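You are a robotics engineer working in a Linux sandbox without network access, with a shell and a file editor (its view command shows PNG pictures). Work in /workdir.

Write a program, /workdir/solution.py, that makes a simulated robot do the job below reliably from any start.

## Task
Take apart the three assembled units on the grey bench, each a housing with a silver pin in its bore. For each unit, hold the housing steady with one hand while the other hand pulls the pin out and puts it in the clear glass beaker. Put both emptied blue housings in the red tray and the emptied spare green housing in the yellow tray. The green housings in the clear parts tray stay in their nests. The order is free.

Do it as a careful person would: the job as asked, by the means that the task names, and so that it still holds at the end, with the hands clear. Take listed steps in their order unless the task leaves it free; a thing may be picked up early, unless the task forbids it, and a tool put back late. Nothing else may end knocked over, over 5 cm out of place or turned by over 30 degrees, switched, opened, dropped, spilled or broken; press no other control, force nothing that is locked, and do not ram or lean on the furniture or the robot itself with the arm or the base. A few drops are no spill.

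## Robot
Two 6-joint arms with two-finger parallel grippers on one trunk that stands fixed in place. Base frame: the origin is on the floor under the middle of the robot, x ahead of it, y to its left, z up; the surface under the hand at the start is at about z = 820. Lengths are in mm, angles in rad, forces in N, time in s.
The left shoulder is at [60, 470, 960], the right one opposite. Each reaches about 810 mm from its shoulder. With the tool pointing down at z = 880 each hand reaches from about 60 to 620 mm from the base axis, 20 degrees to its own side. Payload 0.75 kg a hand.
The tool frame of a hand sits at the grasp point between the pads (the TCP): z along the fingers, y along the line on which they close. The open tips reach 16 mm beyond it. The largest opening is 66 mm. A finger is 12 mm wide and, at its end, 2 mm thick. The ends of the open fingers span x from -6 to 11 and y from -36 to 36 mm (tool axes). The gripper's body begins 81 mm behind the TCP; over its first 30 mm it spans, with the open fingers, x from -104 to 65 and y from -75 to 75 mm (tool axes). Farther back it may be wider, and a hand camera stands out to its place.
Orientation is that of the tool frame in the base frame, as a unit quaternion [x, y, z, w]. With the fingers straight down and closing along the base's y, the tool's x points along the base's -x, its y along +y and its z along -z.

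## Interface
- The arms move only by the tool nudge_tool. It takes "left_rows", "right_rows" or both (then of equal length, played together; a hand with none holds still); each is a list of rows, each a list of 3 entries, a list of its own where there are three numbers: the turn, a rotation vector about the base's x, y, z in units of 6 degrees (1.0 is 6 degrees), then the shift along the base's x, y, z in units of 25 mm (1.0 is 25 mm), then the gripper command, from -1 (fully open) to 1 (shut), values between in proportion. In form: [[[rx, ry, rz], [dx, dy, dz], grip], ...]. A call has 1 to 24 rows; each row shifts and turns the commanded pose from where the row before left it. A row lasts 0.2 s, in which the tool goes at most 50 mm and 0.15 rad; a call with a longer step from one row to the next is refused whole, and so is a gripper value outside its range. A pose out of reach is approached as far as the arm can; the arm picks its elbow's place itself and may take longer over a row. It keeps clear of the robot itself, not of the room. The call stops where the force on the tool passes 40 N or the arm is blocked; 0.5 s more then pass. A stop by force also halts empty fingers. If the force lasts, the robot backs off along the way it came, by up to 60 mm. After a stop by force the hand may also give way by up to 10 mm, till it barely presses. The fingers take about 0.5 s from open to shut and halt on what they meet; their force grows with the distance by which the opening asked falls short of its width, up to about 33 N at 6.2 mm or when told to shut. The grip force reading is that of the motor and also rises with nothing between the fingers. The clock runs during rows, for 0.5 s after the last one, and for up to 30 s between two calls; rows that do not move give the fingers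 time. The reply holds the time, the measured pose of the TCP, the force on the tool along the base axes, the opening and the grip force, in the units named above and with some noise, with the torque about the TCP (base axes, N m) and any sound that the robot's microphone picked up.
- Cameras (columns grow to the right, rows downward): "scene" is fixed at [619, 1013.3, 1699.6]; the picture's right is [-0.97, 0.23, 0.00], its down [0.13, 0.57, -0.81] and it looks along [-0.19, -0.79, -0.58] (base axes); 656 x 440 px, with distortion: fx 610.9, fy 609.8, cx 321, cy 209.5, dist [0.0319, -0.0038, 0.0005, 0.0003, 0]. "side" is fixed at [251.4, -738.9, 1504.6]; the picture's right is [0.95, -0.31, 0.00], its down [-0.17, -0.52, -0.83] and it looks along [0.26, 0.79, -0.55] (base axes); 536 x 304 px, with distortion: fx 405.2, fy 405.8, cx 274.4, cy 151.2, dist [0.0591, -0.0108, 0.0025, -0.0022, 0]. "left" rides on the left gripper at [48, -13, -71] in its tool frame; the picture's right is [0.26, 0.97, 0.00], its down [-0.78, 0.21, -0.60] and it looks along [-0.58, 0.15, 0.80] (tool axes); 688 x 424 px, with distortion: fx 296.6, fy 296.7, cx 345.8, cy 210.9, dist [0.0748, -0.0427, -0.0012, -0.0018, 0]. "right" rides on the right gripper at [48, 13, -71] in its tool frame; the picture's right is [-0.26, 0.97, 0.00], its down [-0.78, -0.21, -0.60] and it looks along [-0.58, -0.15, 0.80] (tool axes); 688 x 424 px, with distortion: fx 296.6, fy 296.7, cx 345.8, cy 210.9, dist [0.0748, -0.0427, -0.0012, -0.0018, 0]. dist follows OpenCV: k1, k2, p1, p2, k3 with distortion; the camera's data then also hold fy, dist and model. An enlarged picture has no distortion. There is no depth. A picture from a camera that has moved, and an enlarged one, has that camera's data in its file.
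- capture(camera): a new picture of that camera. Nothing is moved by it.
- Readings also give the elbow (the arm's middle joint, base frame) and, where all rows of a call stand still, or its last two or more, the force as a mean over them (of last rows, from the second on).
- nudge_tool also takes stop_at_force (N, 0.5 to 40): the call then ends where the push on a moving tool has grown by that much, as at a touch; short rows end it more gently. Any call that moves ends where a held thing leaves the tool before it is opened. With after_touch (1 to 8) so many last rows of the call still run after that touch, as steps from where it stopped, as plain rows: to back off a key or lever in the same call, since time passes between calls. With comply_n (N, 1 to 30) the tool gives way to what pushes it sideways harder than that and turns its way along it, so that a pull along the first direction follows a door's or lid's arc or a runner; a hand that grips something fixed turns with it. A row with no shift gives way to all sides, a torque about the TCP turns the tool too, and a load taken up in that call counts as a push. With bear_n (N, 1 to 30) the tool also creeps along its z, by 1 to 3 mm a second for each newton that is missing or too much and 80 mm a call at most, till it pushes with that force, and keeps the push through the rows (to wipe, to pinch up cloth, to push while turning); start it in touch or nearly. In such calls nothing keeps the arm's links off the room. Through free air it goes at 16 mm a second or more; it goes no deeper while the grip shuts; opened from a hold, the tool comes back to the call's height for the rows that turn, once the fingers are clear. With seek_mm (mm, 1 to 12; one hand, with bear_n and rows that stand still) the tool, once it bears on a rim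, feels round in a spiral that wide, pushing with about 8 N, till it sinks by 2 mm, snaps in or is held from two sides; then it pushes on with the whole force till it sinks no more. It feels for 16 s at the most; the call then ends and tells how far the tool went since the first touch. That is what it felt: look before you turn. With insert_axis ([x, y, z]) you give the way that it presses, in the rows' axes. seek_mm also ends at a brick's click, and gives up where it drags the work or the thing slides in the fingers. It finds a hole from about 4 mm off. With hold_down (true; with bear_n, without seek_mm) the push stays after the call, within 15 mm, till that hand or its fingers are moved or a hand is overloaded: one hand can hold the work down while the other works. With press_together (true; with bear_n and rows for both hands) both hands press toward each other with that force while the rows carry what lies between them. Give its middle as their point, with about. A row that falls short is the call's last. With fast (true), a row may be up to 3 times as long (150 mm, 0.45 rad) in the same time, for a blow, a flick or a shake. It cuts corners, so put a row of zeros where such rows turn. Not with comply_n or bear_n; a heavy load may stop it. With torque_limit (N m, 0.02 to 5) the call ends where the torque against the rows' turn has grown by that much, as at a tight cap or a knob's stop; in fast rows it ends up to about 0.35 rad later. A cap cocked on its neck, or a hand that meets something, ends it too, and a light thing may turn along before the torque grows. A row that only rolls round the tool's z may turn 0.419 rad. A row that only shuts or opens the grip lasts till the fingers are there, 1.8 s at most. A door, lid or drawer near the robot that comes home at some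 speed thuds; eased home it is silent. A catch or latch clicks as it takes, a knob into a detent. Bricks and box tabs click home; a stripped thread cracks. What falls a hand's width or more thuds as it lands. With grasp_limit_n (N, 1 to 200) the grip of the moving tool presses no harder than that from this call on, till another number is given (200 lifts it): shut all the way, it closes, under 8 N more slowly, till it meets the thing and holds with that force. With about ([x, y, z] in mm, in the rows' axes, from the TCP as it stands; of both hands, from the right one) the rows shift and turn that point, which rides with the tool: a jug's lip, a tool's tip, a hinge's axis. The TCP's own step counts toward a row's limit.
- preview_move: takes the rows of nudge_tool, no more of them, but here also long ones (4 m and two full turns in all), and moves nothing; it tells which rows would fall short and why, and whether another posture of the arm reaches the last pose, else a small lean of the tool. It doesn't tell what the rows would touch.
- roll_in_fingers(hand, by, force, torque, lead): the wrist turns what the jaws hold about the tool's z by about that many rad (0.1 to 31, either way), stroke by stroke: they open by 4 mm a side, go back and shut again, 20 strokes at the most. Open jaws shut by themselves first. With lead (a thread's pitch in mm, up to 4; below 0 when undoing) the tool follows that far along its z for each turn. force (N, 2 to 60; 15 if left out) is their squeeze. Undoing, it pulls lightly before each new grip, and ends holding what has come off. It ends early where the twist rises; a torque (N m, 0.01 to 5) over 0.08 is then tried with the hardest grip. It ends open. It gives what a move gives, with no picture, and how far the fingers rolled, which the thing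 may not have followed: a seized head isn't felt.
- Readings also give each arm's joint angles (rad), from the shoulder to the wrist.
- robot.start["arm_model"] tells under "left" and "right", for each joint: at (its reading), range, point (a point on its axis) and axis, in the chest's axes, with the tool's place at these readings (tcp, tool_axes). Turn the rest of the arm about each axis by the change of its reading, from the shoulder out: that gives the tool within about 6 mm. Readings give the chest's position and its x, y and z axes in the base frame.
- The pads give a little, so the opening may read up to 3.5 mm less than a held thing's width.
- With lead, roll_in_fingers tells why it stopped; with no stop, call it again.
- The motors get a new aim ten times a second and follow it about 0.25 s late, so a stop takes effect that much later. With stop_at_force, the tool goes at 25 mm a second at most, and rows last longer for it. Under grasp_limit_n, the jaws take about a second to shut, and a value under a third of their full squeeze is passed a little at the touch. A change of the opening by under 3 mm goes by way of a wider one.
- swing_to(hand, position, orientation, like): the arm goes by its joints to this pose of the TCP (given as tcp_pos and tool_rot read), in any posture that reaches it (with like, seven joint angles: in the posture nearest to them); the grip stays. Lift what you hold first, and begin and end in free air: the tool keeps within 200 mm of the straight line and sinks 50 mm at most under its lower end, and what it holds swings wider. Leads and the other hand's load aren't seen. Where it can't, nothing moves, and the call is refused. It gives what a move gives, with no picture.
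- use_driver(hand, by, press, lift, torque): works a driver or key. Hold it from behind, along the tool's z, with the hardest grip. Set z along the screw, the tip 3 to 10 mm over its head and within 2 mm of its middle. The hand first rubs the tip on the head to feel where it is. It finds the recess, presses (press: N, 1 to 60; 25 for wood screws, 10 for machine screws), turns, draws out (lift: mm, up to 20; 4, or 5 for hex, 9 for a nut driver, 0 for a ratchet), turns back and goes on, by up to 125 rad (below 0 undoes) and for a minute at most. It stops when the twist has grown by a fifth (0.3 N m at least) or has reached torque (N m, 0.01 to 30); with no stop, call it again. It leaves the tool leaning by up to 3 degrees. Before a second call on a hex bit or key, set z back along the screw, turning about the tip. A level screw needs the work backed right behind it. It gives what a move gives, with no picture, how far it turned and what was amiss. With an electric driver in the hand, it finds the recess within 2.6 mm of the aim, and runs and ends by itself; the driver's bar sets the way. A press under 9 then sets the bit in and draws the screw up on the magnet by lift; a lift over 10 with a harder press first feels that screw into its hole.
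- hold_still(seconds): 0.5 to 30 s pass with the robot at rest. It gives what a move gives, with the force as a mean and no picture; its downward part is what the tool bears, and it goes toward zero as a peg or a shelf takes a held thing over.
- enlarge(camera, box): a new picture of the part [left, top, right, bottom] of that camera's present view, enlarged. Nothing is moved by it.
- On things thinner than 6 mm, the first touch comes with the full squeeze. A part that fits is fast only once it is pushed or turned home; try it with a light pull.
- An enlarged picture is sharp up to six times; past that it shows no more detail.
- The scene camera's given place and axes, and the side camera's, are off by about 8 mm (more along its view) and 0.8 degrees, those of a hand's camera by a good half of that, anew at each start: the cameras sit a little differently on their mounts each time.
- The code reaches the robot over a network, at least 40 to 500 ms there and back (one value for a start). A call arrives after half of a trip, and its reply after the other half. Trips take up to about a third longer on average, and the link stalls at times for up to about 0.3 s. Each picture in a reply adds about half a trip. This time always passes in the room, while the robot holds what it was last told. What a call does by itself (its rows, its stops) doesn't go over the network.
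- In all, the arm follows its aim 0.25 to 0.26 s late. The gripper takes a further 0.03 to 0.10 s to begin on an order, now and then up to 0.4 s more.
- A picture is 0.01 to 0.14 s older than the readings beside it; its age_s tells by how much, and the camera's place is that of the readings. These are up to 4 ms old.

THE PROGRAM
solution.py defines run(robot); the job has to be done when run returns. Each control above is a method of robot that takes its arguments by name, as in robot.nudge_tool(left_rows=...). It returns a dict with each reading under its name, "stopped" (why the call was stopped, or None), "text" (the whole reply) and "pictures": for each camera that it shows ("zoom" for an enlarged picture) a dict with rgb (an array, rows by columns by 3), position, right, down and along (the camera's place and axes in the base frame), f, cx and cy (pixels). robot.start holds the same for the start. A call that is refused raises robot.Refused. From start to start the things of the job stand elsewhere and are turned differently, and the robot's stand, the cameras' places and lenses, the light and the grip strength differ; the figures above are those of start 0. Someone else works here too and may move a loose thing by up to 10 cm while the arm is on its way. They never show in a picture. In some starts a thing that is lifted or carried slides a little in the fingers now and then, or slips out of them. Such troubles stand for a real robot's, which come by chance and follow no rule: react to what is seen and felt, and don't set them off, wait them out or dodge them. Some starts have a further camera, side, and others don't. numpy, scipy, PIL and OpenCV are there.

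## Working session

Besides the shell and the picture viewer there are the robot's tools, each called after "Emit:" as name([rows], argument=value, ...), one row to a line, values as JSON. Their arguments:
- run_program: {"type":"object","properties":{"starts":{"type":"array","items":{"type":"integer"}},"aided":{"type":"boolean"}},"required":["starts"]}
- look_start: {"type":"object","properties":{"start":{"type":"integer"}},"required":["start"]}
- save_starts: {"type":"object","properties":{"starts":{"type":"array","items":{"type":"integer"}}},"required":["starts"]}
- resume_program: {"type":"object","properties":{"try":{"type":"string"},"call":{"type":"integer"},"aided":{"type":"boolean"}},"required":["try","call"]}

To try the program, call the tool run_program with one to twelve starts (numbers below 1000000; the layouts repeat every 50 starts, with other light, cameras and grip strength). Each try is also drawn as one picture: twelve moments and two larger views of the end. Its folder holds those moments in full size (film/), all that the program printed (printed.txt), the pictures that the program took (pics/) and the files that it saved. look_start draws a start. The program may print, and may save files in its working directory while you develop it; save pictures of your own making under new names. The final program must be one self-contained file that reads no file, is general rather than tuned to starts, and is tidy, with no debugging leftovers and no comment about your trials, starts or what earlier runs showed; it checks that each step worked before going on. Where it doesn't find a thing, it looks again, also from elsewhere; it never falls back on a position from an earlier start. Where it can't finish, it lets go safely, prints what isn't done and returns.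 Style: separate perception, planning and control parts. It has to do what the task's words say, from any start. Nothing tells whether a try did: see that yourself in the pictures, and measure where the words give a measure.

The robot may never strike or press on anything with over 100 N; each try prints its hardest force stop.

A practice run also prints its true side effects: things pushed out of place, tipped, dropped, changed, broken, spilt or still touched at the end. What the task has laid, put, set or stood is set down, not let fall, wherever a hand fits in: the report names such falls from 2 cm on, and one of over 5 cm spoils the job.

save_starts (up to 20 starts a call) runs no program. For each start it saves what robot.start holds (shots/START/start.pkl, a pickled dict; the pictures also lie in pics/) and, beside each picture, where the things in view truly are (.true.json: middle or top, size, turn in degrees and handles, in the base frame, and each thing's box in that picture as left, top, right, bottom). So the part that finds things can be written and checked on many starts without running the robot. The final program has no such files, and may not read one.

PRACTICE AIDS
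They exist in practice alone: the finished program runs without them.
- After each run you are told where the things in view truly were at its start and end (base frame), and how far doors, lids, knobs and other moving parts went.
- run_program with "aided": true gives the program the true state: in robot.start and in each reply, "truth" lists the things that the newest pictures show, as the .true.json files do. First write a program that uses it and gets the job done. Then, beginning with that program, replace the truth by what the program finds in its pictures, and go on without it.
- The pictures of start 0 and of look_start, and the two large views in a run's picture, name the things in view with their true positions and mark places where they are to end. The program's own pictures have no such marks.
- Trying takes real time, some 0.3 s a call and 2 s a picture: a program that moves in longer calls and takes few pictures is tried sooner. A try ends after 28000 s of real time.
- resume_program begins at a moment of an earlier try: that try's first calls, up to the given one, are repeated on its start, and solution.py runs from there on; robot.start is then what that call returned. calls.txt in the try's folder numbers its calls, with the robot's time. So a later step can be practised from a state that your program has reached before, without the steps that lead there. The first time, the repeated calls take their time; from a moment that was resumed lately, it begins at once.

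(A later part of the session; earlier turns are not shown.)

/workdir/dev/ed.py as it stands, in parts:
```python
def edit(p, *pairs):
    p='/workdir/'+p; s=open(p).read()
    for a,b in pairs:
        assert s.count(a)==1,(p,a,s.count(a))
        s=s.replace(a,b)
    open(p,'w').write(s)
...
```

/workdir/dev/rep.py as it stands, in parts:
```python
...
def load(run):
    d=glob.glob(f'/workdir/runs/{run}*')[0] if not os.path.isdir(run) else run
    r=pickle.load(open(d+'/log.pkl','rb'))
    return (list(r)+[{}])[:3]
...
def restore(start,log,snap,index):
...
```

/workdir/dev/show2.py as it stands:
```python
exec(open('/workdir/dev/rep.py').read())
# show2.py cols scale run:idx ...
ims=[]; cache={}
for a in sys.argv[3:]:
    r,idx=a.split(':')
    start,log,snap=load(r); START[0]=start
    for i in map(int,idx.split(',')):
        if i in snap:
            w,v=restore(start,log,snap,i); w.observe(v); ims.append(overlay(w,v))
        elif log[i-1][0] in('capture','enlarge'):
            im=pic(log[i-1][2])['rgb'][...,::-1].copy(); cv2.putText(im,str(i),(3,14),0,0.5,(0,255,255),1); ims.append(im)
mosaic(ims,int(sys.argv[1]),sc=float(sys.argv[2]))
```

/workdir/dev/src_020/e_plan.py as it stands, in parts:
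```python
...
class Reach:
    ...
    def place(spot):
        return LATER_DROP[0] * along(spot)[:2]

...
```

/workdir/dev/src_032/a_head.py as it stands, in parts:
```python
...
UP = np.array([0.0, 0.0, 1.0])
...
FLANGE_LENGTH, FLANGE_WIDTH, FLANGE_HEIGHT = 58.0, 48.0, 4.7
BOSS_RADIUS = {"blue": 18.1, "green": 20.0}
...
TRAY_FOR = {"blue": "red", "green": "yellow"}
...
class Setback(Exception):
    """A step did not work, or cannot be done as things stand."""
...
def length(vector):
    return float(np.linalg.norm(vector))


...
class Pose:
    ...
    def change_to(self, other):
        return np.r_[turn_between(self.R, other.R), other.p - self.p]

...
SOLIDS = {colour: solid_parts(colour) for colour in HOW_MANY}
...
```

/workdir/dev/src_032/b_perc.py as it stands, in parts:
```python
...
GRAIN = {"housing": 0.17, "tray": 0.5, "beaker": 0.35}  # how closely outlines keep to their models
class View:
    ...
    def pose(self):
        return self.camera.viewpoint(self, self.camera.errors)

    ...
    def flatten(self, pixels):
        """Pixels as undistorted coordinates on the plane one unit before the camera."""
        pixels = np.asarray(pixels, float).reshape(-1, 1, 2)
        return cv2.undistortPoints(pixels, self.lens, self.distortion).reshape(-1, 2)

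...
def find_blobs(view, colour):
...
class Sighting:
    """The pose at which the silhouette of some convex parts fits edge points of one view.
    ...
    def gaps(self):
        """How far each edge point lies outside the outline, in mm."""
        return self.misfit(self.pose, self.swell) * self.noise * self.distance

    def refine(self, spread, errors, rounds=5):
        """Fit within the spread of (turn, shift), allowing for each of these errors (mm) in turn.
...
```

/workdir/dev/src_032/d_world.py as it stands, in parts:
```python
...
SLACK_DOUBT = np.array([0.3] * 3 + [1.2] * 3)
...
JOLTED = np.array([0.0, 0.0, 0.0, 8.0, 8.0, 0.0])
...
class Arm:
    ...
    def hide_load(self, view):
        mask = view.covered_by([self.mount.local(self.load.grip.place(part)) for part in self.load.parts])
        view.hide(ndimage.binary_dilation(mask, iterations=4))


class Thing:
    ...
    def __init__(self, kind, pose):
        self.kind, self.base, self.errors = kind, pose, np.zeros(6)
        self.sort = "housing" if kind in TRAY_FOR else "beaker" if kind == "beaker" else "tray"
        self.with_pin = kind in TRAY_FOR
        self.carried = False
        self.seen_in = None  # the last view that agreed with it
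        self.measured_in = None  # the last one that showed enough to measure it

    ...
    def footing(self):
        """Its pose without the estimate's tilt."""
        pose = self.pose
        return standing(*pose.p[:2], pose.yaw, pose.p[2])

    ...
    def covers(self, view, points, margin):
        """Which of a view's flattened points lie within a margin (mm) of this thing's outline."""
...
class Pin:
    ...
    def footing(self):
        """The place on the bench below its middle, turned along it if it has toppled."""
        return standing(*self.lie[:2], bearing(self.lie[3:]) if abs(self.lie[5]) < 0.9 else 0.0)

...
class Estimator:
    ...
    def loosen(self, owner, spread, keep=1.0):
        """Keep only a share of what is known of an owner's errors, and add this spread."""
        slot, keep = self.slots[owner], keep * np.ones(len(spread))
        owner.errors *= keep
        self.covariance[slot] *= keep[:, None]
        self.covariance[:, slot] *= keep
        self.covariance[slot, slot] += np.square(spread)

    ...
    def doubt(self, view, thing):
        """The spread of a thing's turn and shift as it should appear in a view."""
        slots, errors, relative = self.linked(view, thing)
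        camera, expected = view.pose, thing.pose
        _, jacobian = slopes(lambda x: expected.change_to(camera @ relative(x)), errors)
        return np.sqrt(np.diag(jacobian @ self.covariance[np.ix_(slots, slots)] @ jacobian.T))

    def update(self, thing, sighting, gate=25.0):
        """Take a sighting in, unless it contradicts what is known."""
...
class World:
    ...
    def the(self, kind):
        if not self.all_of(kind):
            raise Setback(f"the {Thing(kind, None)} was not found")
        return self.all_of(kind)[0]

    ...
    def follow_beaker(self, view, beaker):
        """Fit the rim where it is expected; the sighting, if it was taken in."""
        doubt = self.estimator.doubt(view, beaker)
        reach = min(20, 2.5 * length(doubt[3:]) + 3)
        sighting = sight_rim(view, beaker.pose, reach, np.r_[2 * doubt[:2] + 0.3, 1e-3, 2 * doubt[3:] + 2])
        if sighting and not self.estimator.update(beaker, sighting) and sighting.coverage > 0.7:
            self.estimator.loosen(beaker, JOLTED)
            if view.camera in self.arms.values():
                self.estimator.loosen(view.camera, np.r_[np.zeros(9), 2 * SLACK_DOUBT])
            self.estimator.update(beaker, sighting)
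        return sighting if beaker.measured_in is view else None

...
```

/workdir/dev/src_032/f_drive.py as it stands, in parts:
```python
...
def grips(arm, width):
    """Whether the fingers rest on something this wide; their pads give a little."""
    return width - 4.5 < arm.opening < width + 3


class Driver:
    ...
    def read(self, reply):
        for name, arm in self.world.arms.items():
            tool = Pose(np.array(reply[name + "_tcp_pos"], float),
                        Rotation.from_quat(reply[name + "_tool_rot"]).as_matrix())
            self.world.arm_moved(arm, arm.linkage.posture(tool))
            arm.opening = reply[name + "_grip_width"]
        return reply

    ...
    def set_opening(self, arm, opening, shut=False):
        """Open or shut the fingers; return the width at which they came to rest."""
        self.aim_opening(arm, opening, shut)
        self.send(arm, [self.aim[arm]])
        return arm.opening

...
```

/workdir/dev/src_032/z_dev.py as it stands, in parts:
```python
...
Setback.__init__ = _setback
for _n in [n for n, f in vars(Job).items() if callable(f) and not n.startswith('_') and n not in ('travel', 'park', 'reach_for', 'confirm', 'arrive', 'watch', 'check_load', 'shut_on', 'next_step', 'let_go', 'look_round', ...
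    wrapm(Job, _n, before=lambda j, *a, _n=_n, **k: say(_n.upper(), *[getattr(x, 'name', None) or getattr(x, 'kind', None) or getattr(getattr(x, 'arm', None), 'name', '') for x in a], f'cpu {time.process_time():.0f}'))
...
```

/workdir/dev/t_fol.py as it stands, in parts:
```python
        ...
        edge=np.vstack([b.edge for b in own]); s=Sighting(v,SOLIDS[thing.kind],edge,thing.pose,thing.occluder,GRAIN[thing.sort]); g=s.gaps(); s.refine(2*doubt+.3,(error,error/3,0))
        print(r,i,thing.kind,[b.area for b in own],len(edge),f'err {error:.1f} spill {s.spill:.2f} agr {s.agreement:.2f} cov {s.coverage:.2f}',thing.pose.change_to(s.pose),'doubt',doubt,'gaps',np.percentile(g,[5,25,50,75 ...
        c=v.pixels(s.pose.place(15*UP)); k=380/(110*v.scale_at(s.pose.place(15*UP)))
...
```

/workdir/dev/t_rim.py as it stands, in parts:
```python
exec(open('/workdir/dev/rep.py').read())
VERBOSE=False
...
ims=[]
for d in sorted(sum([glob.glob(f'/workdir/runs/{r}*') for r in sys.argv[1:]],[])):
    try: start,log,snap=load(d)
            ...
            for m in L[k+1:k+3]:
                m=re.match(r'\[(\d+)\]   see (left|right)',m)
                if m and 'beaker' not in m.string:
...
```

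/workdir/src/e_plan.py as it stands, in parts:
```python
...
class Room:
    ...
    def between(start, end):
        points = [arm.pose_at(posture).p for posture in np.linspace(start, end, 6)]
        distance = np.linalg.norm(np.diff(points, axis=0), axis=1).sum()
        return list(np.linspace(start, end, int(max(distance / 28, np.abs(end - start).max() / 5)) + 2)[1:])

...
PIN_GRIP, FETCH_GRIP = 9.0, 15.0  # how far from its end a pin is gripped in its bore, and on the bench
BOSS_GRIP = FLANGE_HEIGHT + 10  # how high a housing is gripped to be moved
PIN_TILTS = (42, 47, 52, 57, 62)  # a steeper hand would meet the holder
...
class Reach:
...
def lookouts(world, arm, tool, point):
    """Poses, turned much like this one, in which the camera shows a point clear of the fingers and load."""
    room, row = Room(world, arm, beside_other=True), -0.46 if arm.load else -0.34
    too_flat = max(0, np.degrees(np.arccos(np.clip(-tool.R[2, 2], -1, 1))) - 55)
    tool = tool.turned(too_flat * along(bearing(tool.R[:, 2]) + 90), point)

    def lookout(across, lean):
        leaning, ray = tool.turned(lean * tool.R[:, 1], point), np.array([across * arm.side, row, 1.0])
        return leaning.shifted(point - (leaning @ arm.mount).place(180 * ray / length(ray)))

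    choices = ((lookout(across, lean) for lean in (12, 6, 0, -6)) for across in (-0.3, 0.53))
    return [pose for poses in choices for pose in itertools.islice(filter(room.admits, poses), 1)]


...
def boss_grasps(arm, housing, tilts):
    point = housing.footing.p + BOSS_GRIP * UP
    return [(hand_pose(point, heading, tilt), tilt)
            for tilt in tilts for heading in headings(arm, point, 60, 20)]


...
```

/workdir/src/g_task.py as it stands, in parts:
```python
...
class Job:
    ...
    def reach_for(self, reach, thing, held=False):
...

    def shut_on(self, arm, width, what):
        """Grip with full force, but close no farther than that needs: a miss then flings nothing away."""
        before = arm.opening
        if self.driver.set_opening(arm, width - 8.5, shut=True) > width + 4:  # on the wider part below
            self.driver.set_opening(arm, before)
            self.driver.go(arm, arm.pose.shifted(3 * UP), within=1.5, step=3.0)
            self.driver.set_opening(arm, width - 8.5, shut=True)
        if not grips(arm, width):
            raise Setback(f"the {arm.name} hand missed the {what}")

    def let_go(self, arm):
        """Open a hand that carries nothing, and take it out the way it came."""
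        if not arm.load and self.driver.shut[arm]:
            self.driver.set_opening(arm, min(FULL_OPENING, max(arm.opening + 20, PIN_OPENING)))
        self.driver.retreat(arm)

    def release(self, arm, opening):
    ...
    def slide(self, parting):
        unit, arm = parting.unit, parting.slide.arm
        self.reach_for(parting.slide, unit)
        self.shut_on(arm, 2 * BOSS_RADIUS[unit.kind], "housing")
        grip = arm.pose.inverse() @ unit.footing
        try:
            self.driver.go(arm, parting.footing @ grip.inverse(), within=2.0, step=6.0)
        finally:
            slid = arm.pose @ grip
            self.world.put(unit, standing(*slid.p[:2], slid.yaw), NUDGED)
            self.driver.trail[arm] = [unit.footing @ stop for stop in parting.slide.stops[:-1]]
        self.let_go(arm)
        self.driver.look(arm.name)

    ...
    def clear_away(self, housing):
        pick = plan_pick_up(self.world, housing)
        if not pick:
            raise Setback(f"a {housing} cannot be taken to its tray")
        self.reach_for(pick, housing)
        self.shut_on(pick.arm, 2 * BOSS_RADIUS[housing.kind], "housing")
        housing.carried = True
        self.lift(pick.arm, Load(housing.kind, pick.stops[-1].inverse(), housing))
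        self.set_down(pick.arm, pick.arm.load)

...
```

```bash
cd /workdir; python dev/show2.py 3 0.85 033_start601:79,81,86 031_start402:78,80,85; sed -n '/\[84\]/,/\[95\]/p' runs/033_start601/trace.txt | cut -c1-200
```

```text
[79]   see right #79 
[81]   see right #81 
[86]   see right #86 red [ 610.1 -149.8  820.3] d[ 9.1 -3.8] y0
[78]   see right #78 
[80]   see right #80 
[85]   see right #85 
[84]   pins [('b', [-2, 1, 29], 54)] 1 [0.47]  true [([1, 0, 29], 59)]
[84] SET_DOWN right  cpu 32
[86]   see right #86 red [ 610.1 -149.8  820.3] d[ 9.1 -3.8] y0
[89]   go right x2 1.2 [ 0.6 -0.5 -0.9]
[90]   go right x1 1.0 [-0.6 -0.3 -0.7]
[91]   go right x1 1.2 [ 0.4 -1.1  0.3]
[92]   go right x1 1.6 [-1.3  0.5 -0.8]
[92]   lower True foot 3
[92]   put blue [ 364.3 -101.7  819.4] -> [ 591.4 -194.6  823. ] 22
[93]   opening right 48.2 -> 47.9
[97]   see right #97 red [ 609.2 -150.   820.5] d[ 8.2 -4. ] y0 | blue [ 592.1 -194.9  821.2] d[ 9.1 -3.9] y-0
[97] TAKE_STOCK cpu 33
[99]   see fixed #99 red [ 610.  -149.6  820.5] d[ 9.  -3.6] y1 | yellow [618.2 201.5 820.6] d[7.2 1.5] y0 | blue [366.   29.3 819.4] d[ 6.  -0.7] y-0 | blue [ 591.8 -195.2  821.4] d[ 8.8 -4.2] y-0 | 
[100]   pins [('b', [-2, 1, 29], 54)] 1 [0.47]  true [([1, 0, 29], 59)]
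[100] TAKE_APART  cpu 35
[100] HOLD right blue cpu 38
[102]   see right #102 blue [366.   29.4 819.4] d[ 6.  -0.6] y-0 | green [365.8 161.  820.1] d[5.8 1. ] y-0
[103]   go right x1 1.6 [-0.9 -1.   0.7]
[104]   see right #104 yellow [617.8 201.4 820.8] d[6.8 1.4] y0 | blue [366.1  29.5 819.4] d[ 6.1 -0.5] y-0 | green? [365.8 161.  820.1] d[5.8 1. ] y-0
[106]   go right x2 0.6 [ 0.2  0.6 -0.1]
[106]   touch from [366.2  14.6 827.5]
[108]   touch to [367.4  14.2 825.2] F [-2.8, -4.5, 7.9] [2.6, 1.3, 0.8]
[109]   opening right 39.5 -> 46.9
[109] PULL left blue cpu 39
[111]   see left #111 red [ 609.8 -149.3  820.6] d[ 8.8 -3.3] y1 | blue [366.8  29.3 819.4] d[ 5.8 -1.7] y0
[112]   go left x1 0.7 [-0.1  0.7  0.2]
[113]   see left #113 red [ 609.8 -149.3  820.6] d[ 8.8 -3.3] y1 | blue [366.5  30.7 819.6] d[ 5.5 -0.3] y1
[114]   go left x1 0.8 [-0.7  0.1 -0.4]
[115]   opening left 16.5 -> 23.8
[117] DROP left  left cpu 41
[119]   see left #119 red [ 610.  -149.4  820.5] d[ 9.  -3.4] y1 | yellow? [617.5 201.6 820.8] d[6.5 1.6] y0 | blue [ 591.8 -195.1  821.3] d[ 8.8 -4.1] y0
[121]   see left #121 red [ 609.7 -149.   820.6] d[ 8.7 -3. ] y1 | blue [ 591.8 -195.3  821.1] d[ 8.8 -4.3] y1 | beaker [601.9  24.7 820. ] d[9.9 0.5]
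[124]   go left x2 1.6 [-1.   0.5 -1.2]
[126]   go left x2 1.6 [-0.7 -0.8 -1.2]
[128]   go left x2 3.0 [-1.4 -0.3 -2.7]
[130]   go left x2 6.0 [-0.2 -0.4 -5.9]
[131]   go left x1 0.8 [-0.5  0.6 -0.1]
[132]   go left x1 1.3 [-0.5 -0.9 -0.8]
[133]   go left x1 2.2 [-0.7 -0.4 -2.1]
[133]   lower True foot 68
[134]   go left x1 1.1 [-1.   0.3  0.2]
[135]   go left x1 0.4 [ 0.4 -0.1 -0. ]
[136]   go left x1 0.7 [-0.1  0.3 -0.5]
[136]   lower True foot 49
[137]   opening left 29.5 -> 29.7
[142]   see left #142 red [ 609.8 -149.   820.5] d[ 8.8 -3. ] y1 | yellow? [617.4 201.7 820.8] d[6.4 1.7] y0 | blue [ 591.9 -195.4  821.2] d[ 8.9 -4.4] y1 | beaker [606.3  29.9 820. ] d[7.3 2.6]
[144]   opening right 66.0 -> 65.9
[147]   see right #147 blue [366.4  30.6 819.3] d[ 5.4 -0.4] y1 | green [365.5 161.3 820.2] d[5.5 1.3] y-0
[147] TAKE_STOCK cpu 44
[149]   see fixed #149 red [ 609.7 -149.   820.5] d[ 8.7 -3. ] y1 | yellow [617.3 201.9 820.9] d[6.3 1.9] y0 | blue [366.4  30.5 819.4] d[ 5.4 -0.5] y1 | blue [ 591.8 -195.4  821.2] d[ 8.8 -4.4] y1 | 
[150]   pins [('b', [-3, 1, 29], 55), ('b', [19, 0, 68], 4)] 1 [0.66, 0.45]  true [([0, 1, 29], 60), ([19, 3, 68], 10)]
[150] CLEAR_AWAY blue cpu 48
[152]   see right #152 red [ 609.7 -148.9  820.5] d[ 8.7 -2.9] y1 | yellow [617.3 201.9 821. ] d[6.3 1.9] y0 | blue [366.5  30.4 819.4] d[ 5.5 -0.6] y1 | green [365.4 161.3 820.1] d[5.4 1.3] y-0
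[153]   go right x1 1.3 [ 0.4  1.  -0.8]
[154]   see right #154 yellow [617.3 202.1 821.1] d[6.3 2.1] y0 | blue [366.5  30.3 819.5] d[ 5.5 -0.7] y1 | green [365.4 161.3 820.1] d[5.4 1.3] y-0
[160]   go right x6 1.6 [-0.6 -0.9 -1.2]
[161]   opening right 27.700000000000003 -> 46.8
[162]   opening right 58.1 -> 57.8
[168]   go right x6 0.7 [-0.7 -0.2  0.2]
[169]   opening right 27.700000000000003 -> 32.3
[170] SET_DOWN right  cpu 57
[172]   see right #172 red [ 609.6 -148.9  820.4] d[ 8.6 -2.9] y1 | blue? [ 591.7 -195.3  821.1] d[ 8.7 -4.3] y1
[176]   go right x3 0.4 [ 0.3  0.2 -0.1]
[177]   go right x1 2.3 [0.6 0.6 2.1]
[178]   go right x1 1.1 [0.4 0.9 0.4]
[180]   go right x2 3.2 [0.7 1.1 3. ]
[180]   lower True foot 6
[180]   put blue [366.4  30.2 819.5] -> [ 624.9 -125.3  823. ] 65
[181]   opening right 48.2 -> 48.4
[185]   see right #185 red [ 609.4 -148.9  820.3] d[ 8.4 -2.9] y1 | yellow? [617.2 202.  821.1] d[6.2 2. ] y0 | blue? [ 624.9 -125.3  823. ] d[20.9  7.7] y37 | blue? [ 591.6 -195.3  821.1] d[10.6 -2.3
[185] TAKE_STOCK cpu 59
[187]   see fixed #187 red [ 609.5 -149.   820.4] d[ 8.5 -3. ] y1 | yellow [617.2 202.  821.1] d[6.2 2. ] y0 | green [365.3 161.3 820.2] d[5.3 1.3] y-0 | beaker [608.2  28.9 820. ] d[9.2 1.6]
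[188]   pins [('b', [-3, 1, 29], 55), ('b', [19, 0, 68], 4)] 1 [0.66, 0.45]  true [([0, 1, 29], 60), ([19, 3, 68], 10)]
[188] TAKE_APART  cpu 63
[188] HOLD right green cpu 64
[190]   see right #190 yellow? [617.2 201.8 821.1] d[6.2 1.8] y0 | green [365.3 161.  820.1] d[5.3 1. ] y-0
[191]   go right x1 1.7 [-0.2  1.5 -0.9]
[192]   see right #192 yellow [617.3 201.8 821.1] d[6.3 1.8] y0 | green [365.3 160.9 820.2] d[5.3 0.9] y-0
[196]   go right x4 0.7 [-0.2 -0.5  0.4]
[196]   touch from [365.1 144.9 828.8]
[198]   touch to [365.7 146.3 826.1] F [-12.7, -18.2, 5.0] [-5.3, -6.4, -0.4]
[199]   opening right 39.5 -> 46.9
[199] PULL left green cpu 65
[201]   see left #201 red [ 609.6 -149.1  820.3] d[ 8.6 -3.1] y1 | yellow? [617.3 201.8 821.1] d[6.3 1.8] y0 | green [366.9 161.3 820.1] d[5.9 0.3] y0
[202]   go left x1 1.4 [-0.9  1.1 -0.2]
[203]   see left #203 red [ 609.8 -149.2  820.3] d[ 8.8 -3.2] y1 | yellow? [617.5 201.8 821.1] d[6.5 1.8] y0 | green [366.8 163.2 820.4] d[5.8 2.2] y1
[204]   go left x1 1.1 [ 0.4 -1.  -0.3]
[205]   opening left 16.5 -> 23.8
[207] DROP left  left cpu 67
[210]   see left #210 red [ 609.8 -149.1  820.3] d[ 8.8 -3.1] y1 | yellow [617.3 201.7 821.1] d[6.3 1.7] y0
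[212]   see left #212 red? [ 609.7 -149.   820.3] d[ 8.7 -3. ] y1 | yellow? [617.3 201.7 821.1] d[6.3 1.7] y0 | beaker [607.8  28.9 820.1] d[8.8 1.6]
[215]   go left x2 2.0 [-1.2 -0.9 -1.2]
[216]   go left x1 3.0 [ 1.6  0.8 -2.4]
[218]   go left x2 0.8 [0.2 0.8 0.3]
[220]   go left x2 6.5 [0.3 1.  6.4]
[223]   go left x2 7.7 [1.5 2.3 7.2]
[224]   lower False foot 94
[224] SETBACK the pin is held up on its way into the beaker
[224] TAKE_STOCK cpu 68
[237]   opening right 66.0 -> 65.9
[241]   see fixed #241 red [ 609.7 -149.   820.3] d[ 8.7 -3. ] y1 | yellow [617.4 201.7 821. ] d[6.4 1.7] y0 | beaker [608.   28.8 820.2] d[9.  1.5]
[242]   pins [('b', [-3, 2, 29], 55), ('b', [19, 0, 68], 4)] 1 [0.67, 0.45]  true [([0, 1, 29], 60), ([19, 3, 68], 10)]
[242] SURVEY cpu 72
[250]   see fixed #250 red [ 609.8 -149.   820.3] d[ 8.8 -3. ] y1 | yellow [617.4 201.8 821. ] d[6.4 1.8] y0 | beaker [608.1  28.6 820.2] d[9.1 1.4]
[250]   see right #244 red [ 609.6 -148.8  820.3] d[ 8.6 -2.8] y1 | green [366.3 162.4 819.9] d[5.3 1.4] y1 | beaker [608.3  28.3 820.1] d[9.3 1.1]
[250]   see right #246 red [ 609.5 -148.7  820.3] d[ 8.5 -2.7] y1 | yellow [617.5 201.7 821.1] d[6.5 1.7] y0 | blue? [ 624.9 -125.3  823. ] d[20.9  7.7] y37 | green [366.1 162.  819.8] d[5.1 1. ] y1
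[250]   see right #248 red [ 609.6 -148.6  820.2] d[ 8.6 -2.6] y1 | yellow [617.6 201.9 821.1] d[6.6 1.9] y0 | green [365.5 161.8 819.7] d[4.5 0.8] y1 | beaker [608.6  28.3 820. ] d[9.6 1. ]
[250]   put beaker [608.6  28.3 820. ] -> [607.  27. 820.] 0
[250]   beaker [(array([608.2,  28. , 819.7]), 'd[9.2 0.8]')]
[251]   pins [('b', [-3, 1, 29], 55), ('b', [19, 0, 68], 4)] 1 [0.65, 0.45]  true [([0, 1, 29], 60), ([19, 3, 68], 10)]
[251] DROP left  cpu 81
[253]   see left #253 red [ 609.4 -148.6  820.2] d[ 8.4 -2.6] y1 | yellow [617.3 201.6 821.1] d[6.3 1.6] y0
[255]   see left #255 red? [ 609.4 -148.6  820.1] d[ 8.4 -2.6] y1 | yellow? [617.2 201.6 821. ] d[6.2 1.6] y0 | beaker [607.5  28.3 819.9] d[8.5 1. ]
[257]   go left x1 2.7 [ 1.9  1.7 -0.9]
[258]   go left x1 2.1 [ 1.1 -0.8 -1.6]
[259]   go left x1 1.2 [-0.8  0.3 -0.9]
[260]   go left x1 1.0 [-0.7 -0.6  0.4]
[261]   go left x1 2.2 [ 0.3 -0.   2.1]
[263]   go left x2 4.8 [ 2.5 -1.7  3.7]
[266]   go left x2 3.0 [ 1.3  2.5 -1. ]
[266]   lower True foot 69
[267]   go left x1 0.8 [ 0.6 -0.1  0.4]
[268]   go left x1 2.4 [1.  1.9 1. ]
[268]   lower True foot 61
[269]   opening left 29.5 -> 30.1
[274]   see left #274 yellow? [617.3 201.5 821. ] d[6.3 1.5] y0 | beaker [608.3  27.7 819.9] d[9.3 0.4]
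[274] TAKE_STOCK cpu 82
[276]   see fixed #276 red [ 609.4 -148.7  820.2] d[ 8.4 -2.7] y1 | yellow [617.3 201.6 821. ] d[6.3 1.6] y0 | green [365.6 161.7 819.9] d[4.6 0.7] y1 | beaker [607.7  27.9 819.9] d[8.7 0.6]
[277]   pins [('b', [-3, 1, 29], 56), ('b', [19, 0, 68], 4), ('g', [-2, -16, 67], 6)] 1 [0.68, 0.69, 0.46, 0.54, 0.51]  true [([0, 1, 29], 60), ([19, 3, 68], 10), ([1, -18, 64], 3)]
[277] CLEAR_AWAY green cpu 91
[279]   see left #279 red [ 609.3 -148.6  820.2] d[ 8.3 -2.6] y1 | yellow [617.1 201.6 821. ] d[6.1 1.6] y0 | blue? [ 624.9 -125.3  823. ] d[20.9  7.7] y37 | blue? [ 591.3 -195.   821. ] d[10.3 -2. ] 
[281]   go left x2 2.0 [1.9 0.5 0.5]
[282]   put blue [ 624.9 -125.3  823. ] -> [ 643.1 -166.   823. ] 78
[282]   see left #282 red [ 609.4 -148.4  820.2] d[ 8.4 -2.4] y1 | yellow [616.9 201.8 821. ] d[5.9 1.8] y0 | blue [ 591.2 -195.1  821. ] d[10.2 -2.1] y-0 | green [365.6 161.5 819.8] d[4.6 0.5] y1
[283]   go left x1 1.3 [ 0.  -0.8 -1. ]
[284]   opening left 31.5 -> 40.0
[285] SET_DOWN left  cpu 100
[287]   see left #287 yellow [616.8 201.9 821. ] d[5.8 1.9] y0
[289]   go left x1 1.1 [ 0.4  0.9 -0.7]
[290]   go left x1 0.7 [0.3 0.3 0.6]
[291]   go left x1 2.4 [-1. -2. -1.]
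[293]   go left x2 2.1 [-1.3 -1.5 -0.9]
[293]   lower True foot 3
[293]   put green [365.5 161.5 819.8] -> [608.6 235.7 823. ] 113
[294]   opening left 52.0 -> 51.6
[298]   see left #298 yellow [616.5 202.2 821. ] d[5.5 2.2] y0 | green [609.  235.1 822.9] d[6.  2.1] y0
[298] TAKE_STOCK cpu 101
[300]   see fixed #300 red [ 609.3 -148.3  820.2] d[ 8.3 -2.3] y1 | yellow [616.6 202.  821. ] d[5.6 2. ] y0 | green [609.1 235.6 822.7] d[6.1 2.6] y0 | beaker [607.3  28.2 819.8] d[8.3 0.9]
[301]   pins [('b', [-3, 1, 29], 56), ('b', [19, 1, 67], 8), ('g', [-2, -16, 67], 7)] 1 [0.7, 0.71, 0.57, 0.46]  true [([0, 1, 29], 60), ([19, 3, 68], 10), ([1, -18, 64], 3)]
[301] FINISH cpu 108
```

View /workdir/dev/m.png

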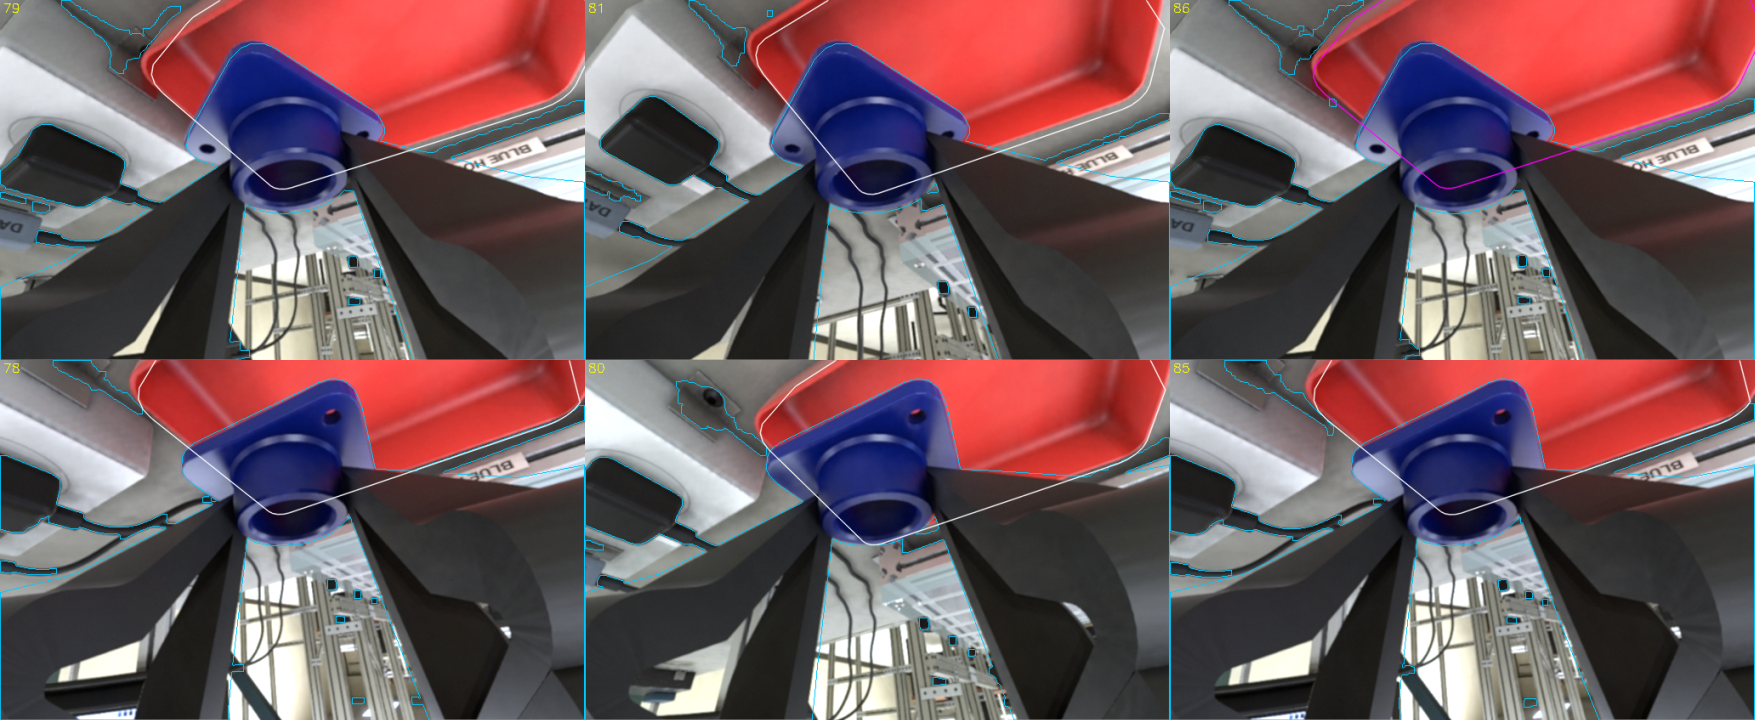

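```bash
cd /workdir; grep -h "opening .* \(27.7[0-9]*\|31.5\) -> " runs/0[23]*/trace.txt | sed 's/.*opening [a-z]* //; s/000000000000003//' | awk '{print $1, int($3)}' | sort | uniq -c; grep -l "opening .* \(27.7[0-9]*\|31.5\) -> \(4[4-9]\|5\)" runs/0[23]*/trace.txt; grep -h "opening .* 16.5 -> " runs/0[23]*/trace.txt | awk '{print int($NF)}' | sort | uniq -c; python dev/show2.py 3 0.85 033_start601:154,172,185
```

```text
      1 27.700000000000003 32
      5 27.700000000000003 34
    177 27.700000000000003 35
     32 27.700000000000003 36
      6 27.700000000000003 46
      1 27.700000000000003 47
      1 31.5 38
     78 31.5 39
     24 31.5 40
runs/020_start25/trace.txt
runs/021_start25/trace.txt
runs/023_start66/trace.txt
runs/024_start104/trace.txt
runs/031_start413/trace.txt
runs/031_start422/trace.txt
runs/033_start601/trace.txt
    275 23
     83 24
[154]   see right #154 yellow [617.3 202.1 821.1] d[6.3 2.1] y0 | blue [366.5  30.3 819.5] d[ 5.5 -0.7] y1 | green [365.4 161.3 820.1] d[5.4 1.3] y-0
[172]   see right #172 red [ 609.6 -148.9  820.4] d[ 8.6 -2.9] y1 | blue? [ 591.7 -195.3  821.1] d[ 8.7 -4.3] y1
[185]   see right #185 red [ 609.4 -148.9  820.3] d[ 8.4 -2.9] y1 | yellow? [617.2 202.  821.1] d[6.2 2. ] y0 | blue? [ 624.9 -125.3  823. ] d[20.9  7.7] y37 | blue? [ 591.6 -195.3  821.1] d[10.6 -2.3] y-0
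```

View /workdir/dev/m.png

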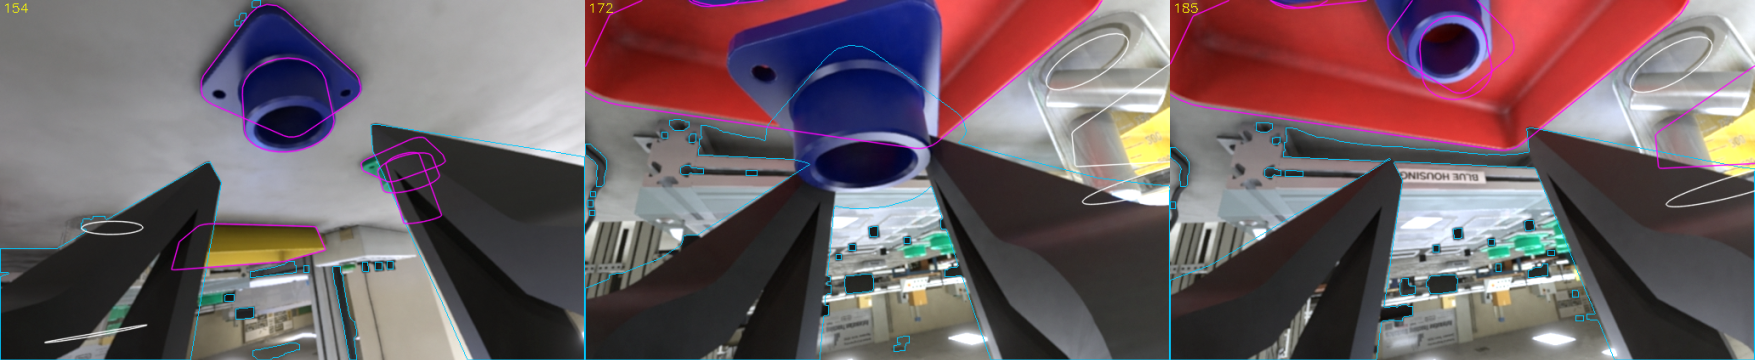

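```bash
cd /workdir; python - <<'E'
import sys; sys.path.insert(0,'dev')
from ed import *
edit('src/e_plan.py',
 ("BOSS_GRIP = FLANGE_HEIGHT + 10  #", "BOSS_GRIP = FLANGE_HEIGHT + 11.5  #"),
 ("    point = housing.footing.p + BOSS_GRIP * UP\n", "    point = housing.footing.p + (BOSS_GRIP + housing.grip_raise) * UP\n"),
 ("    def lookout(across, lean):", "    def lookout(distance, across, lean):"),
 ("place(180 * ray / length(ray))", "place(distance * ray / length(ray))"),
 ("    choices = ((lookout(across, lean) for lean in (12, 6, 0, -6)) for across in (-0.3, 0.53))\n",
  "    choices = ((lookout(distance, across, lean) for lean in (12, 6, 0, -6))\n"
  "               for distance in (180, 225) for across in (-0.3, 0.53))\n"))
edit('src/d_world.py',
 ("        self.carried = False\n", "        self.carried = False\n        self.grip_raise = 0.0  # how much higher than usual a housing has to be gripped\n"),
 ("""        if sighting and not self.estimator.update(beaker, sighting) and sighting.coverage > 0.7:
            self.estimator.loosen(beaker, JOLTED)
            if view.camera in self.arms.values():
                self.estimator.loosen(view.camera, np.r_[np.zeros(9), 2 * SLACK_DOUBT])
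            self.estimator.update(beaker, sighting)
""", """        if sighting and not self.estimator.update(beaker, sighting):
            if sighting.coverage > 0.7:
                self.estimator.loosen(beaker, JOLTED)
                if view.camera in self.arms.values():
                    self.estimator.loosen(view.camera, np.r_[np.zeros(9), 2 * SLACK_DOUBT])
                self.estimator.update(beaker, sighting)
            elif length(sighting.pose.p - beaker.pose.p) < 9:  # the spout spoils the fit to a part of the rim
                beaker.seen_in = view
"""))
between('src/g_task.py', "    def shut_on(self", "    def let_go(self", '''    def shut_on(self, arm, width, what):
        """Grip with full force, but close no farther than that needs: a miss then flings nothing away."""
        self.driver.set_opening(arm, width - 8.5, shut=True)
        if not grips(arm, width):
            raise Setback(f"the {arm.name} hand missed the {what}")

    def grip_boss(self, reach, housing):
        arm, width = reach.arm, 2 * BOSS_RADIUS[housing.kind]
        self.reach_for(reach, housing)
        try:
            self.shut_on(arm, width, "housing")
        finally:
            if arm.opening > width + 3:  # the fingertips have met the flange
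                housing.grip_raise = 3.0

''')
edit('src/g_task.py',
 ("""        self.reach_for(parting.slide, unit)
        self.shut_on(arm, 2 * BOSS_RADIUS[unit.kind], "housing")
""", "        self.grip_boss(parting.slide, unit)\n"),
 ("""        self.reach_for(pick, housing)
        self.shut_on(pick.arm, 2 * BOSS_RADIUS[housing.kind], "housing")
""", "        self.grip_boss(pick, housing)\n"))
edit('src/z_dev.py', ("'check_load', 'shut_on',", "'check_load', 'shut_on', 'grip_boss',"))
E
grep -n "set_opening" src/g_task.py src/f_drive.py; sed -n 75,295p src/b_perc.py
```

```text
src/g_task.py:178:        self.driver.set_opening(arm, width - 8.5, shut=True)
src/g_task.py:194:            self.driver.set_opening(arm, min(FULL_OPENING, max(arm.opening + 20, PIN_OPENING)))
src/g_task.py:200:        self.driver.set_opening(arm, opening)
src/f_drive.py:162:    def set_opening(self, arm, opening, shut=False):
        inside = ((pixels > 1) & (pixels < self.size - 2)).all(-1)
        return inside & (sample(self.nearly_hidden, pixels) < 0.5)


def white_balanced(rgb):
    """The picture scaled so that its grey parts, mostly the bench, are (150, 150, 150)."""
    image = np.asarray(rgb, np.float32)
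    few = image[::4, ::4].reshape(-1, 3)
    high, low = few.max(1), few.min(1)
    grey = few[(high > 75) & (high < 240) & (high - low < 0.33 * high)]
    return image * (150 / np.median(grey, 0)) if len(grey) > 100 else image


def sample(picture, pixels):
    """Bilinear values of a one-channel picture; zero outside it."""
    return ndimage.map_coordinates(picture, [pixels[..., 1], pixels[..., 0]], np.float32, order=1)


def colour_score(image, colour):
    """Positive on things of this colour; it passes zero at their edge."""
    red, green, blue = np.moveaxis(image, -1, 0)
    if colour == "blue":
        return blue - 1.3 * np.maximum(red, green) - 8
    if colour == "green":
        return np.minimum(green - 1.45 * red - 12, 3 * (green - blue) + 10)
    if colour == "red":
        return red - 1.5 * np.maximum(green, blue) - 8
    return np.minimum(red, 1.15 * green) - 1.6 * blue - 8


def edge_of(mask, score):
    """The sub-pixel points on the mask's border at which the score passes zero."""
    points = []
    for dy, dx in ((1, 0), (0, 1)):
        height, width = mask.shape[0] - dy, mask.shape[1] - dx
        first, second = score[:height, :width], score[dy:, dx:]
        y, x = np.nonzero((mask[:height, :width] != mask[dy:, dx:]) & (first * second < 0))
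        share = first[y, x] / (first[y, x] - second[y, x])
        points.append(np.c_[x + dx * share, y + dy * share])
    return np.vstack(points)


def thinned(points, count):
    return points[np.linspace(0, len(points) - 1, min(count, len(points))).astype(int)]


def convex_outline(flat):
    return flat[cv2.convexHull((flat * 1000).astype(np.float32), returnPoints=False).ravel()]


def silhouette(points):
    """The convex outline of points in a camera's frame, on the plane one unit before it."""
    points = points[points[:, 2] > min(NEAREST, np.median(points[:, 2]))]
    return convex_outline(points[:, :2] / np.maximum(points[:, 2:], 1.0))


def outside_by(outline, points):
    """The signed distance of points from a convex outline."""
    edges = np.roll(outline, -1, 0) - outline
    normals = edges[:, ::-1] * [1, -1] / np.maximum(np.hypot(*edges.T), 1e-12)[:, None]
    return (points @ normals.T - (normals * outline).sum(1)).max(1)


@dataclass(eq=False)
class Blob:
    middle: np.ndarray
    area: int
    edge: np.ndarray  # flattened, without the stretches that the robot or the border cuts


def find_blobs(view, colour):
    score = colour_score(view.image, colour)
    labels, _ = ndimage.label(ndimage.binary_closing(score > 0) | (score > 0))
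    blobs = []
    for label, window in enumerate(ndimage.find_objects(labels), 1):
        window = tuple(slice(max(0, span.start - 2), span.stop + 2) for span in window)
        mask = labels[window] == label
        if mask.sum() < 60:
            continue
        corner = np.array([window[1].start, window[0].start])
        framed = np.pad(mask, 1)
        framed[0] = corner[1] == 0  # a hole that the picture's top cuts is still a hole
        mask = ndimage.binary_fill_holes(framed)[1:-1, 1:-1]
        edge = edge_of(mask, score[window]) + corner
        edge = edge[view.shows(edge)]
        if len(edge) >= 24:
            blobs.append(Blob(np.argwhere(mask).mean(0)[::-1] + corner, int(mask.sum()), view.flatten(edge)))
    return blobs


class Sighting:
    """The pose at which the silhouette of some convex parts fits edge points of one view.

    Points that an occluder, a convex part given in the same frame, may explain are left out.
    """

    def __init__(self, view, parts, edge, pose, occluder=None, grain=GRAIN["housing"]):
        self.view, self.parts, self.occluder, self.pose = view, parts, occluder, pose
        self.camera = view.pose
        self.edge = self.used = thinned(edge, 160)
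        self.distance = length(pose.p - self.camera.p)
        self.noise = max(0.4 / view.f, grain / self.distance)
        self.swell = 0.0  # blur makes a whole outline a little too wide or too narrow

    def misfit(self, pose, swell):
        relative = self.camera.inverse() @ pose
        gaps = [outside_by(silhouette(relative.place(part)), self.used) for part in self.parts]
        return np.min(gaps, 0) / self.noise - swell

    def gaps(self):
        """How far each edge point lies outside the outline, in mm."""
        return self.misfit(self.pose, self.swell) * self.noise * self.distance

    def refine(self, spread, errors, rounds=5):
        """Fit within the spread of (turn, shift), allowing for each of these errors (mm) in turn.

        While the error is large, only the outermost points count: labels and shadows leave edges inside.
        """
        start, change = self.pose, np.zeros(7)
        outermost = outside_by(convex_outline(self.edge), self.edge) > -1.5 / self.distance
        for error in errors:
            usable = outermost | (error == 0)
            if self.occluder is not None:
                outline = silhouette(self.camera.local(self.pose.place(self.occluder)))
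                usable &= outside_by(outline, self.edge) > 3 * self.noise
            self.used = self.edge[usable] if usable.sum() > 12 else self.edge
            scale = max(1.5, error / self.distance / self.noise)
            change = solve(lambda x: self.misfit(start.varied(x[1:]), x[0]), np.r_[1.0, spread],
                           [scale], change, rounds)
            self.pose, self.swell = start.varied(change[1:]), change[0]
        return self

    @property
    def agreement(self):
        """The share of the edge that lies on the outline."""
        return float(np.mean(np.abs(self.misfit(self.pose, self.swell)) < 2.5))

    @property
    def spill(self):
        """The share of the edge that lies outside the outline, which no shadow or label explains."""
        return float(np.mean(self.misfit(self.pose, self.swell) > 4))

    @property
    def coverage(self):
        """The share of the whole outline that the edge confirms."""
        outline = silhouette(self.camera.local(self.pose.place(np.vstack(self.parts))))
        offsets = self.used[np.abs(self.misfit(self.pose, self.swell)) < 2.5] - outline.mean(0)
        offsets = offsets @ np.linalg.inv(np.linalg.cholesky(np.cov(outline.T) + 1e-12 * np.eye(2))).T
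        sectors = np.bincount(np.floor(np.arctan2(*offsets.T) / np.pi * 8).astype(int) % 16, minlength=16)
        return float(np.mean(sectors >= 2))

    @property
    def convincing(self):
        return self.coverage > 0.5 and self.agreement > 0.5 and self.spill < 0.15

    def as_measurement(self):
        """(W, b) such that W @ change + b is the fit's whitened misfit for a change of the pose."""
        misfit, jacobian = slopes(lambda x: self.misfit(self.pose.varied(x[1:]), x[0]),
                                  np.r_[self.swell, np.zeros(6)])
        rows = np.c_[jacobian, misfit] * np.sqrt(robust_weights(misfit, 1.5))[:, None]
        triangle = np.linalg.qr(np.vstack([rows, np.r_[1.0, np.zeros(6), self.swell]]), "r")
        return triangle[1:7, 1:7], triangle[1:7, 7]


def fit_blob(view, blob, colour, occluder, spread, level=BENCH):
    """The best fit of an upright housing or tray to a blob, whatever its place and yaw."""
    size = 20 if colour in TRAY_FOR else 60
    x, y, _ = view.on_level(blob.middle, level + size / 2.5)
    fits = [Sighting(view, SOLIDS[colour], blob.edge, standing(x, y, yaw, level), occluder)
            .refine([1e-3, 1e-3, 90, 150, 150, 1e-3], (size, size / 5), rounds=3) for yaw in (0, 45, 90, 135)]
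    best = min(fits, key=lambda fit: np.log1p(np.abs(fit.misfit(fit.pose, fit.swell)) / 3).mean())
    return best.refine([spread[0], spread[1], 90, 150, 150, spread[5]], (size / 5, size / 15, 0))


# ---- The hand cameras' true place on the hands, from the fingers in their pictures ----

def finger_end(sign):
    """The last 35 mm of a fully open finger, in the tool frame."""
    half = FULL_OPENING / 2
    return np.vstack([box((-1.3, 8.7), sign * (half + np.array([0, 1.65])), [TIPS[2]]),
                      box((-13.2, 16.1), sign * (half + np.array([3.1, 15.9])), [TIPS[2] - 35])])


def fit_mount(views, nominal):
    """The camera's pose in the tool frame, and how well it fits, from views with open fingers.

    The fingers stay put while the background changes, so the brightest of several views shows them
    on a light ground.
    """
    view = views[0]
    score = 95 - np.max([other.brightness for other in views], 0)
    labels, _ = ndimage.label(ndimage.binary_opening(score > 0, iterations=2))
    large = np.bincount(labels.ravel()) > 6000
    large[0] = False
    mask = ndimage.binary_dilation(large[labels], iterations=3) & (score > 0)
    edge = edge_of(ndimage.binary_fill_holes(mask), score)
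    fingers, tips = [], []
    for sign in (-1, 1):
        end, root = view.pixels(finger_end(sign).reshape(2, 4, 3).mean(1), nominal)
        near = edge[np.linalg.norm(edge - end, axis=1) < 80]
        if len(near) < 40:
            return nominal, 0.0
        tip = near[np.argmax(near @ (end - root))]
        tips.append((finger_end(sign)[:4].mean(0), tip))
        fingers.append((finger_end(sign),
                        view.flatten(thinned(edge[np.linalg.norm(edge - tip, axis=1) < 90], 150))))

    def tip_misfit(change):
        return np.concatenate([view.pixels(point, nominal.varied(change)) - tip for point, tip in tips]) / 4

    def misfit(change):
        camera = nominal.varied(change)
        return np.concatenate([outside_by(silhouette(camera.local(finger)), points)
                               for finger, points in fingers]) * view.f / 0.3

    spread = [0.3] * 3 + [3.5] * 3
    change = solve(tip_misfit, spread, (10,))
    change = solve(misfit, spread, (20, 6, 2), change, rounds=8)
    return nominal.varied(change), float(np.mean(np.abs(misfit(change)) < 2))
```

```bash
cd /workdir; cat > dev/t_tray.py <<'E'
exec(open('/workdir/dev/rep.py').read())
VERBOSE=False
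import re
for d in sorted(sum([glob.glob(f'/workdir/runs/{r}*') for r in sys.argv[1:]],[])):
    try: start,log,snap=load(d)
    except Exception: continue
    L=open(d+'/trace.txt').read().split('\n'); out=[]
    for k,l in enumerate(L):
        if re.match(r'\[\d+\] SET_DOWN',l):
            for m in L[k+1:k+3]:
                m=re.match(r'\[(\d+)\]   see (left|right)',m)
                if not m: break
                i=int(m[1]); w,v=restore(start,log,snap,i); a=w.arms[m[2]]; a.hide_load(v); col=TRAY_FOR[a.load.colour]; t=w.the(col)
                if col in m.string: break
                blobs=find_blobs(v,col); doubt=w.estimator.doubt(v,t); error=2*length(doubt[3:])+1
                own=[b for b in blobs if t.covers(v,v.flatten(b.middle),error)[0]]
                if not own: print(d[-8:],i,'no blob',len(blobs)); continue
                edge=np.vstack([b.edge for b in own]); s=Sighting(v,SOLIDS[col],edge,t.pose,None,GRAIN['tray']); s.refine(2*doubt+.3,(error,error/3,0))
                print(d[-8:],i,col,len(edge),f'err {error:.1f} spill {s.spill:.2f} agr {s.agreement:.2f} cov {s.coverage:.2f}',t.pose.change_to(s.pose),'out',np.mean(Sighting(v,SOLIDS[col],edge,t.pose).gaps()>error).round(2), w.estimator.update(t,s))
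E
python dev/t_tray.py 030 031 032 033
```

```text
start313 242 yellow 995 err 5.7 spill 0.05 agr 0.50 cov 0.31 [-1.6  0.9  0.3 -7.2  7.4  3.1] out 0.29 False
start313 244 yellow 765 err 6.1 spill 0.07 agr 0.37 cov 0.19 [-2.8  0.2  1.4 -5.7  8.4  2.5] out 0.22 False
start317 231 yellow 926 err 5.8 spill 0.21 agr 0.39 cov 0.44 [-2.3 -1.8  1.7 -3.9  3.4  1.1] out 0.31 False
start333 227 yellow 753 err 5.5 spill 0.17 agr 0.82 cov 0.56 [ 0.  -0.1  0.3 -2.8  0.4  0.1] out 0.14 True
start385 215 yellow 847 err 5.7 spill 0.19 agr 0.71 cov 0.56 [-0.1 -0.4  0.5 -2.2 -0.3 -0.8] out 0.19 True
start400 80 red 567 err 7.6 spill 0.00 agr 0.39 cov 0.25 [-0.1 -2.5  0.8 -2.6 -4.  -2.9] out 0.08 False
start402 78 red 146 err 7.2 spill 0.00 agr 1.00 cov 0.19 [ 0.5 -0.5  0.1 -3.8  0.7 -0.4] out 0.26 True
start402 80 red 331 err 7.4 spill 0.16 agr 0.61 cov 0.25 [-0.9 -1.2  0.1 -2.6 -0.3  0.9] out 0.07 True
start402 85 red 104 err 7.6 spill 0.00 agr 1.00 cov 0.19 [ 0.7 -1.4  0.4 -2.6 -1.  -1. ] out 0.21 True
start413 231 yellow 688 err 5.7 spill 0.08 agr 0.71 cov 0.38 [-1.3  1.1  0.  -6.8  7.7  3.4] out 0.2 False
start413 233 yellow 486 err 6.1 spill 0.12 agr 0.63 cov 0.19 [-2.1 -0.6  0.7 -4.3  8.3  1.9] out 0.29 False
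start425 73 red 901 err 6.5 spill 0.21 agr 0.77 cov 0.75 [-0.3 -0.1 -0.  -1.2  2.3  0.6] out 0.09 True
start432 78 red 660 err 7.1 spill 0.00 agr 0.84 cov 0.19 [-0.5 -0.6 -0.1 -3.7 -0.6 -1. ] out 0.18 True
start434 83 red 774 err 6.4 spill 0.17 agr 0.77 cov 0.75 [-0.9  0.5  0.6 -1.4  1.6  0.7] out 0.09 True
start434 161 red 594 err 5.4 spill 0.12 agr 0.64 cov 0.38 [ 0.2  1.5  1.1 -8.2 -4.2  5.8] out 0.34 False
start500 80 red 811 err 7.5 spill 0.00 agr 0.30 cov 0.25 [-0.1 -0.5  0.  -3.8 -5.1 -2.5] out 0.12 True
start513 245 yellow 744 err 5.9 spill 0.05 agr 0.63 cov 0.38 [-1.7  0.7  0.2 -7.   8.   2.9] out 0.37 False
start513 247 yellow 543 err 6.1 spill 0.06 agr 0.57 cov 0.25 [-2.4  0.2  0.8 -6.  10.   2.7] out 0.32 False
start535 258 yellow 689 err 5.6 spill 0.16 agr 0.82 cov 0.38 [-0.2 -0.8  0.3 -2.  -1.1 -0.6] out 0.14 True
start601 79 red 709 err 7.4 spill 0.06 agr 0.54 cov 0.25 [ 1.1 -0.5  2.4 -4.8 -5.6  0.1] out 0.14 False
start601 81 red 708 err 7.9 spill 0.00 agr 0.76 cov 0.31 [ 1.   1.3  1.2 -8.3 -5.5  2.7] out 0.21 False
start609 82 red 804 err 6.2 spill 0.17 agr 0.59 cov 0.75 [-0.   0.1  0.1 -0.7 -2.1 -0.1] out 0.08 True
start610 77 red 974 err 6.4 spill 0.17 agr 0.76 cov 0.75 [-0.3  0.3 -0.2 -1.2  0.2  0.3] out 0.02 True
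```

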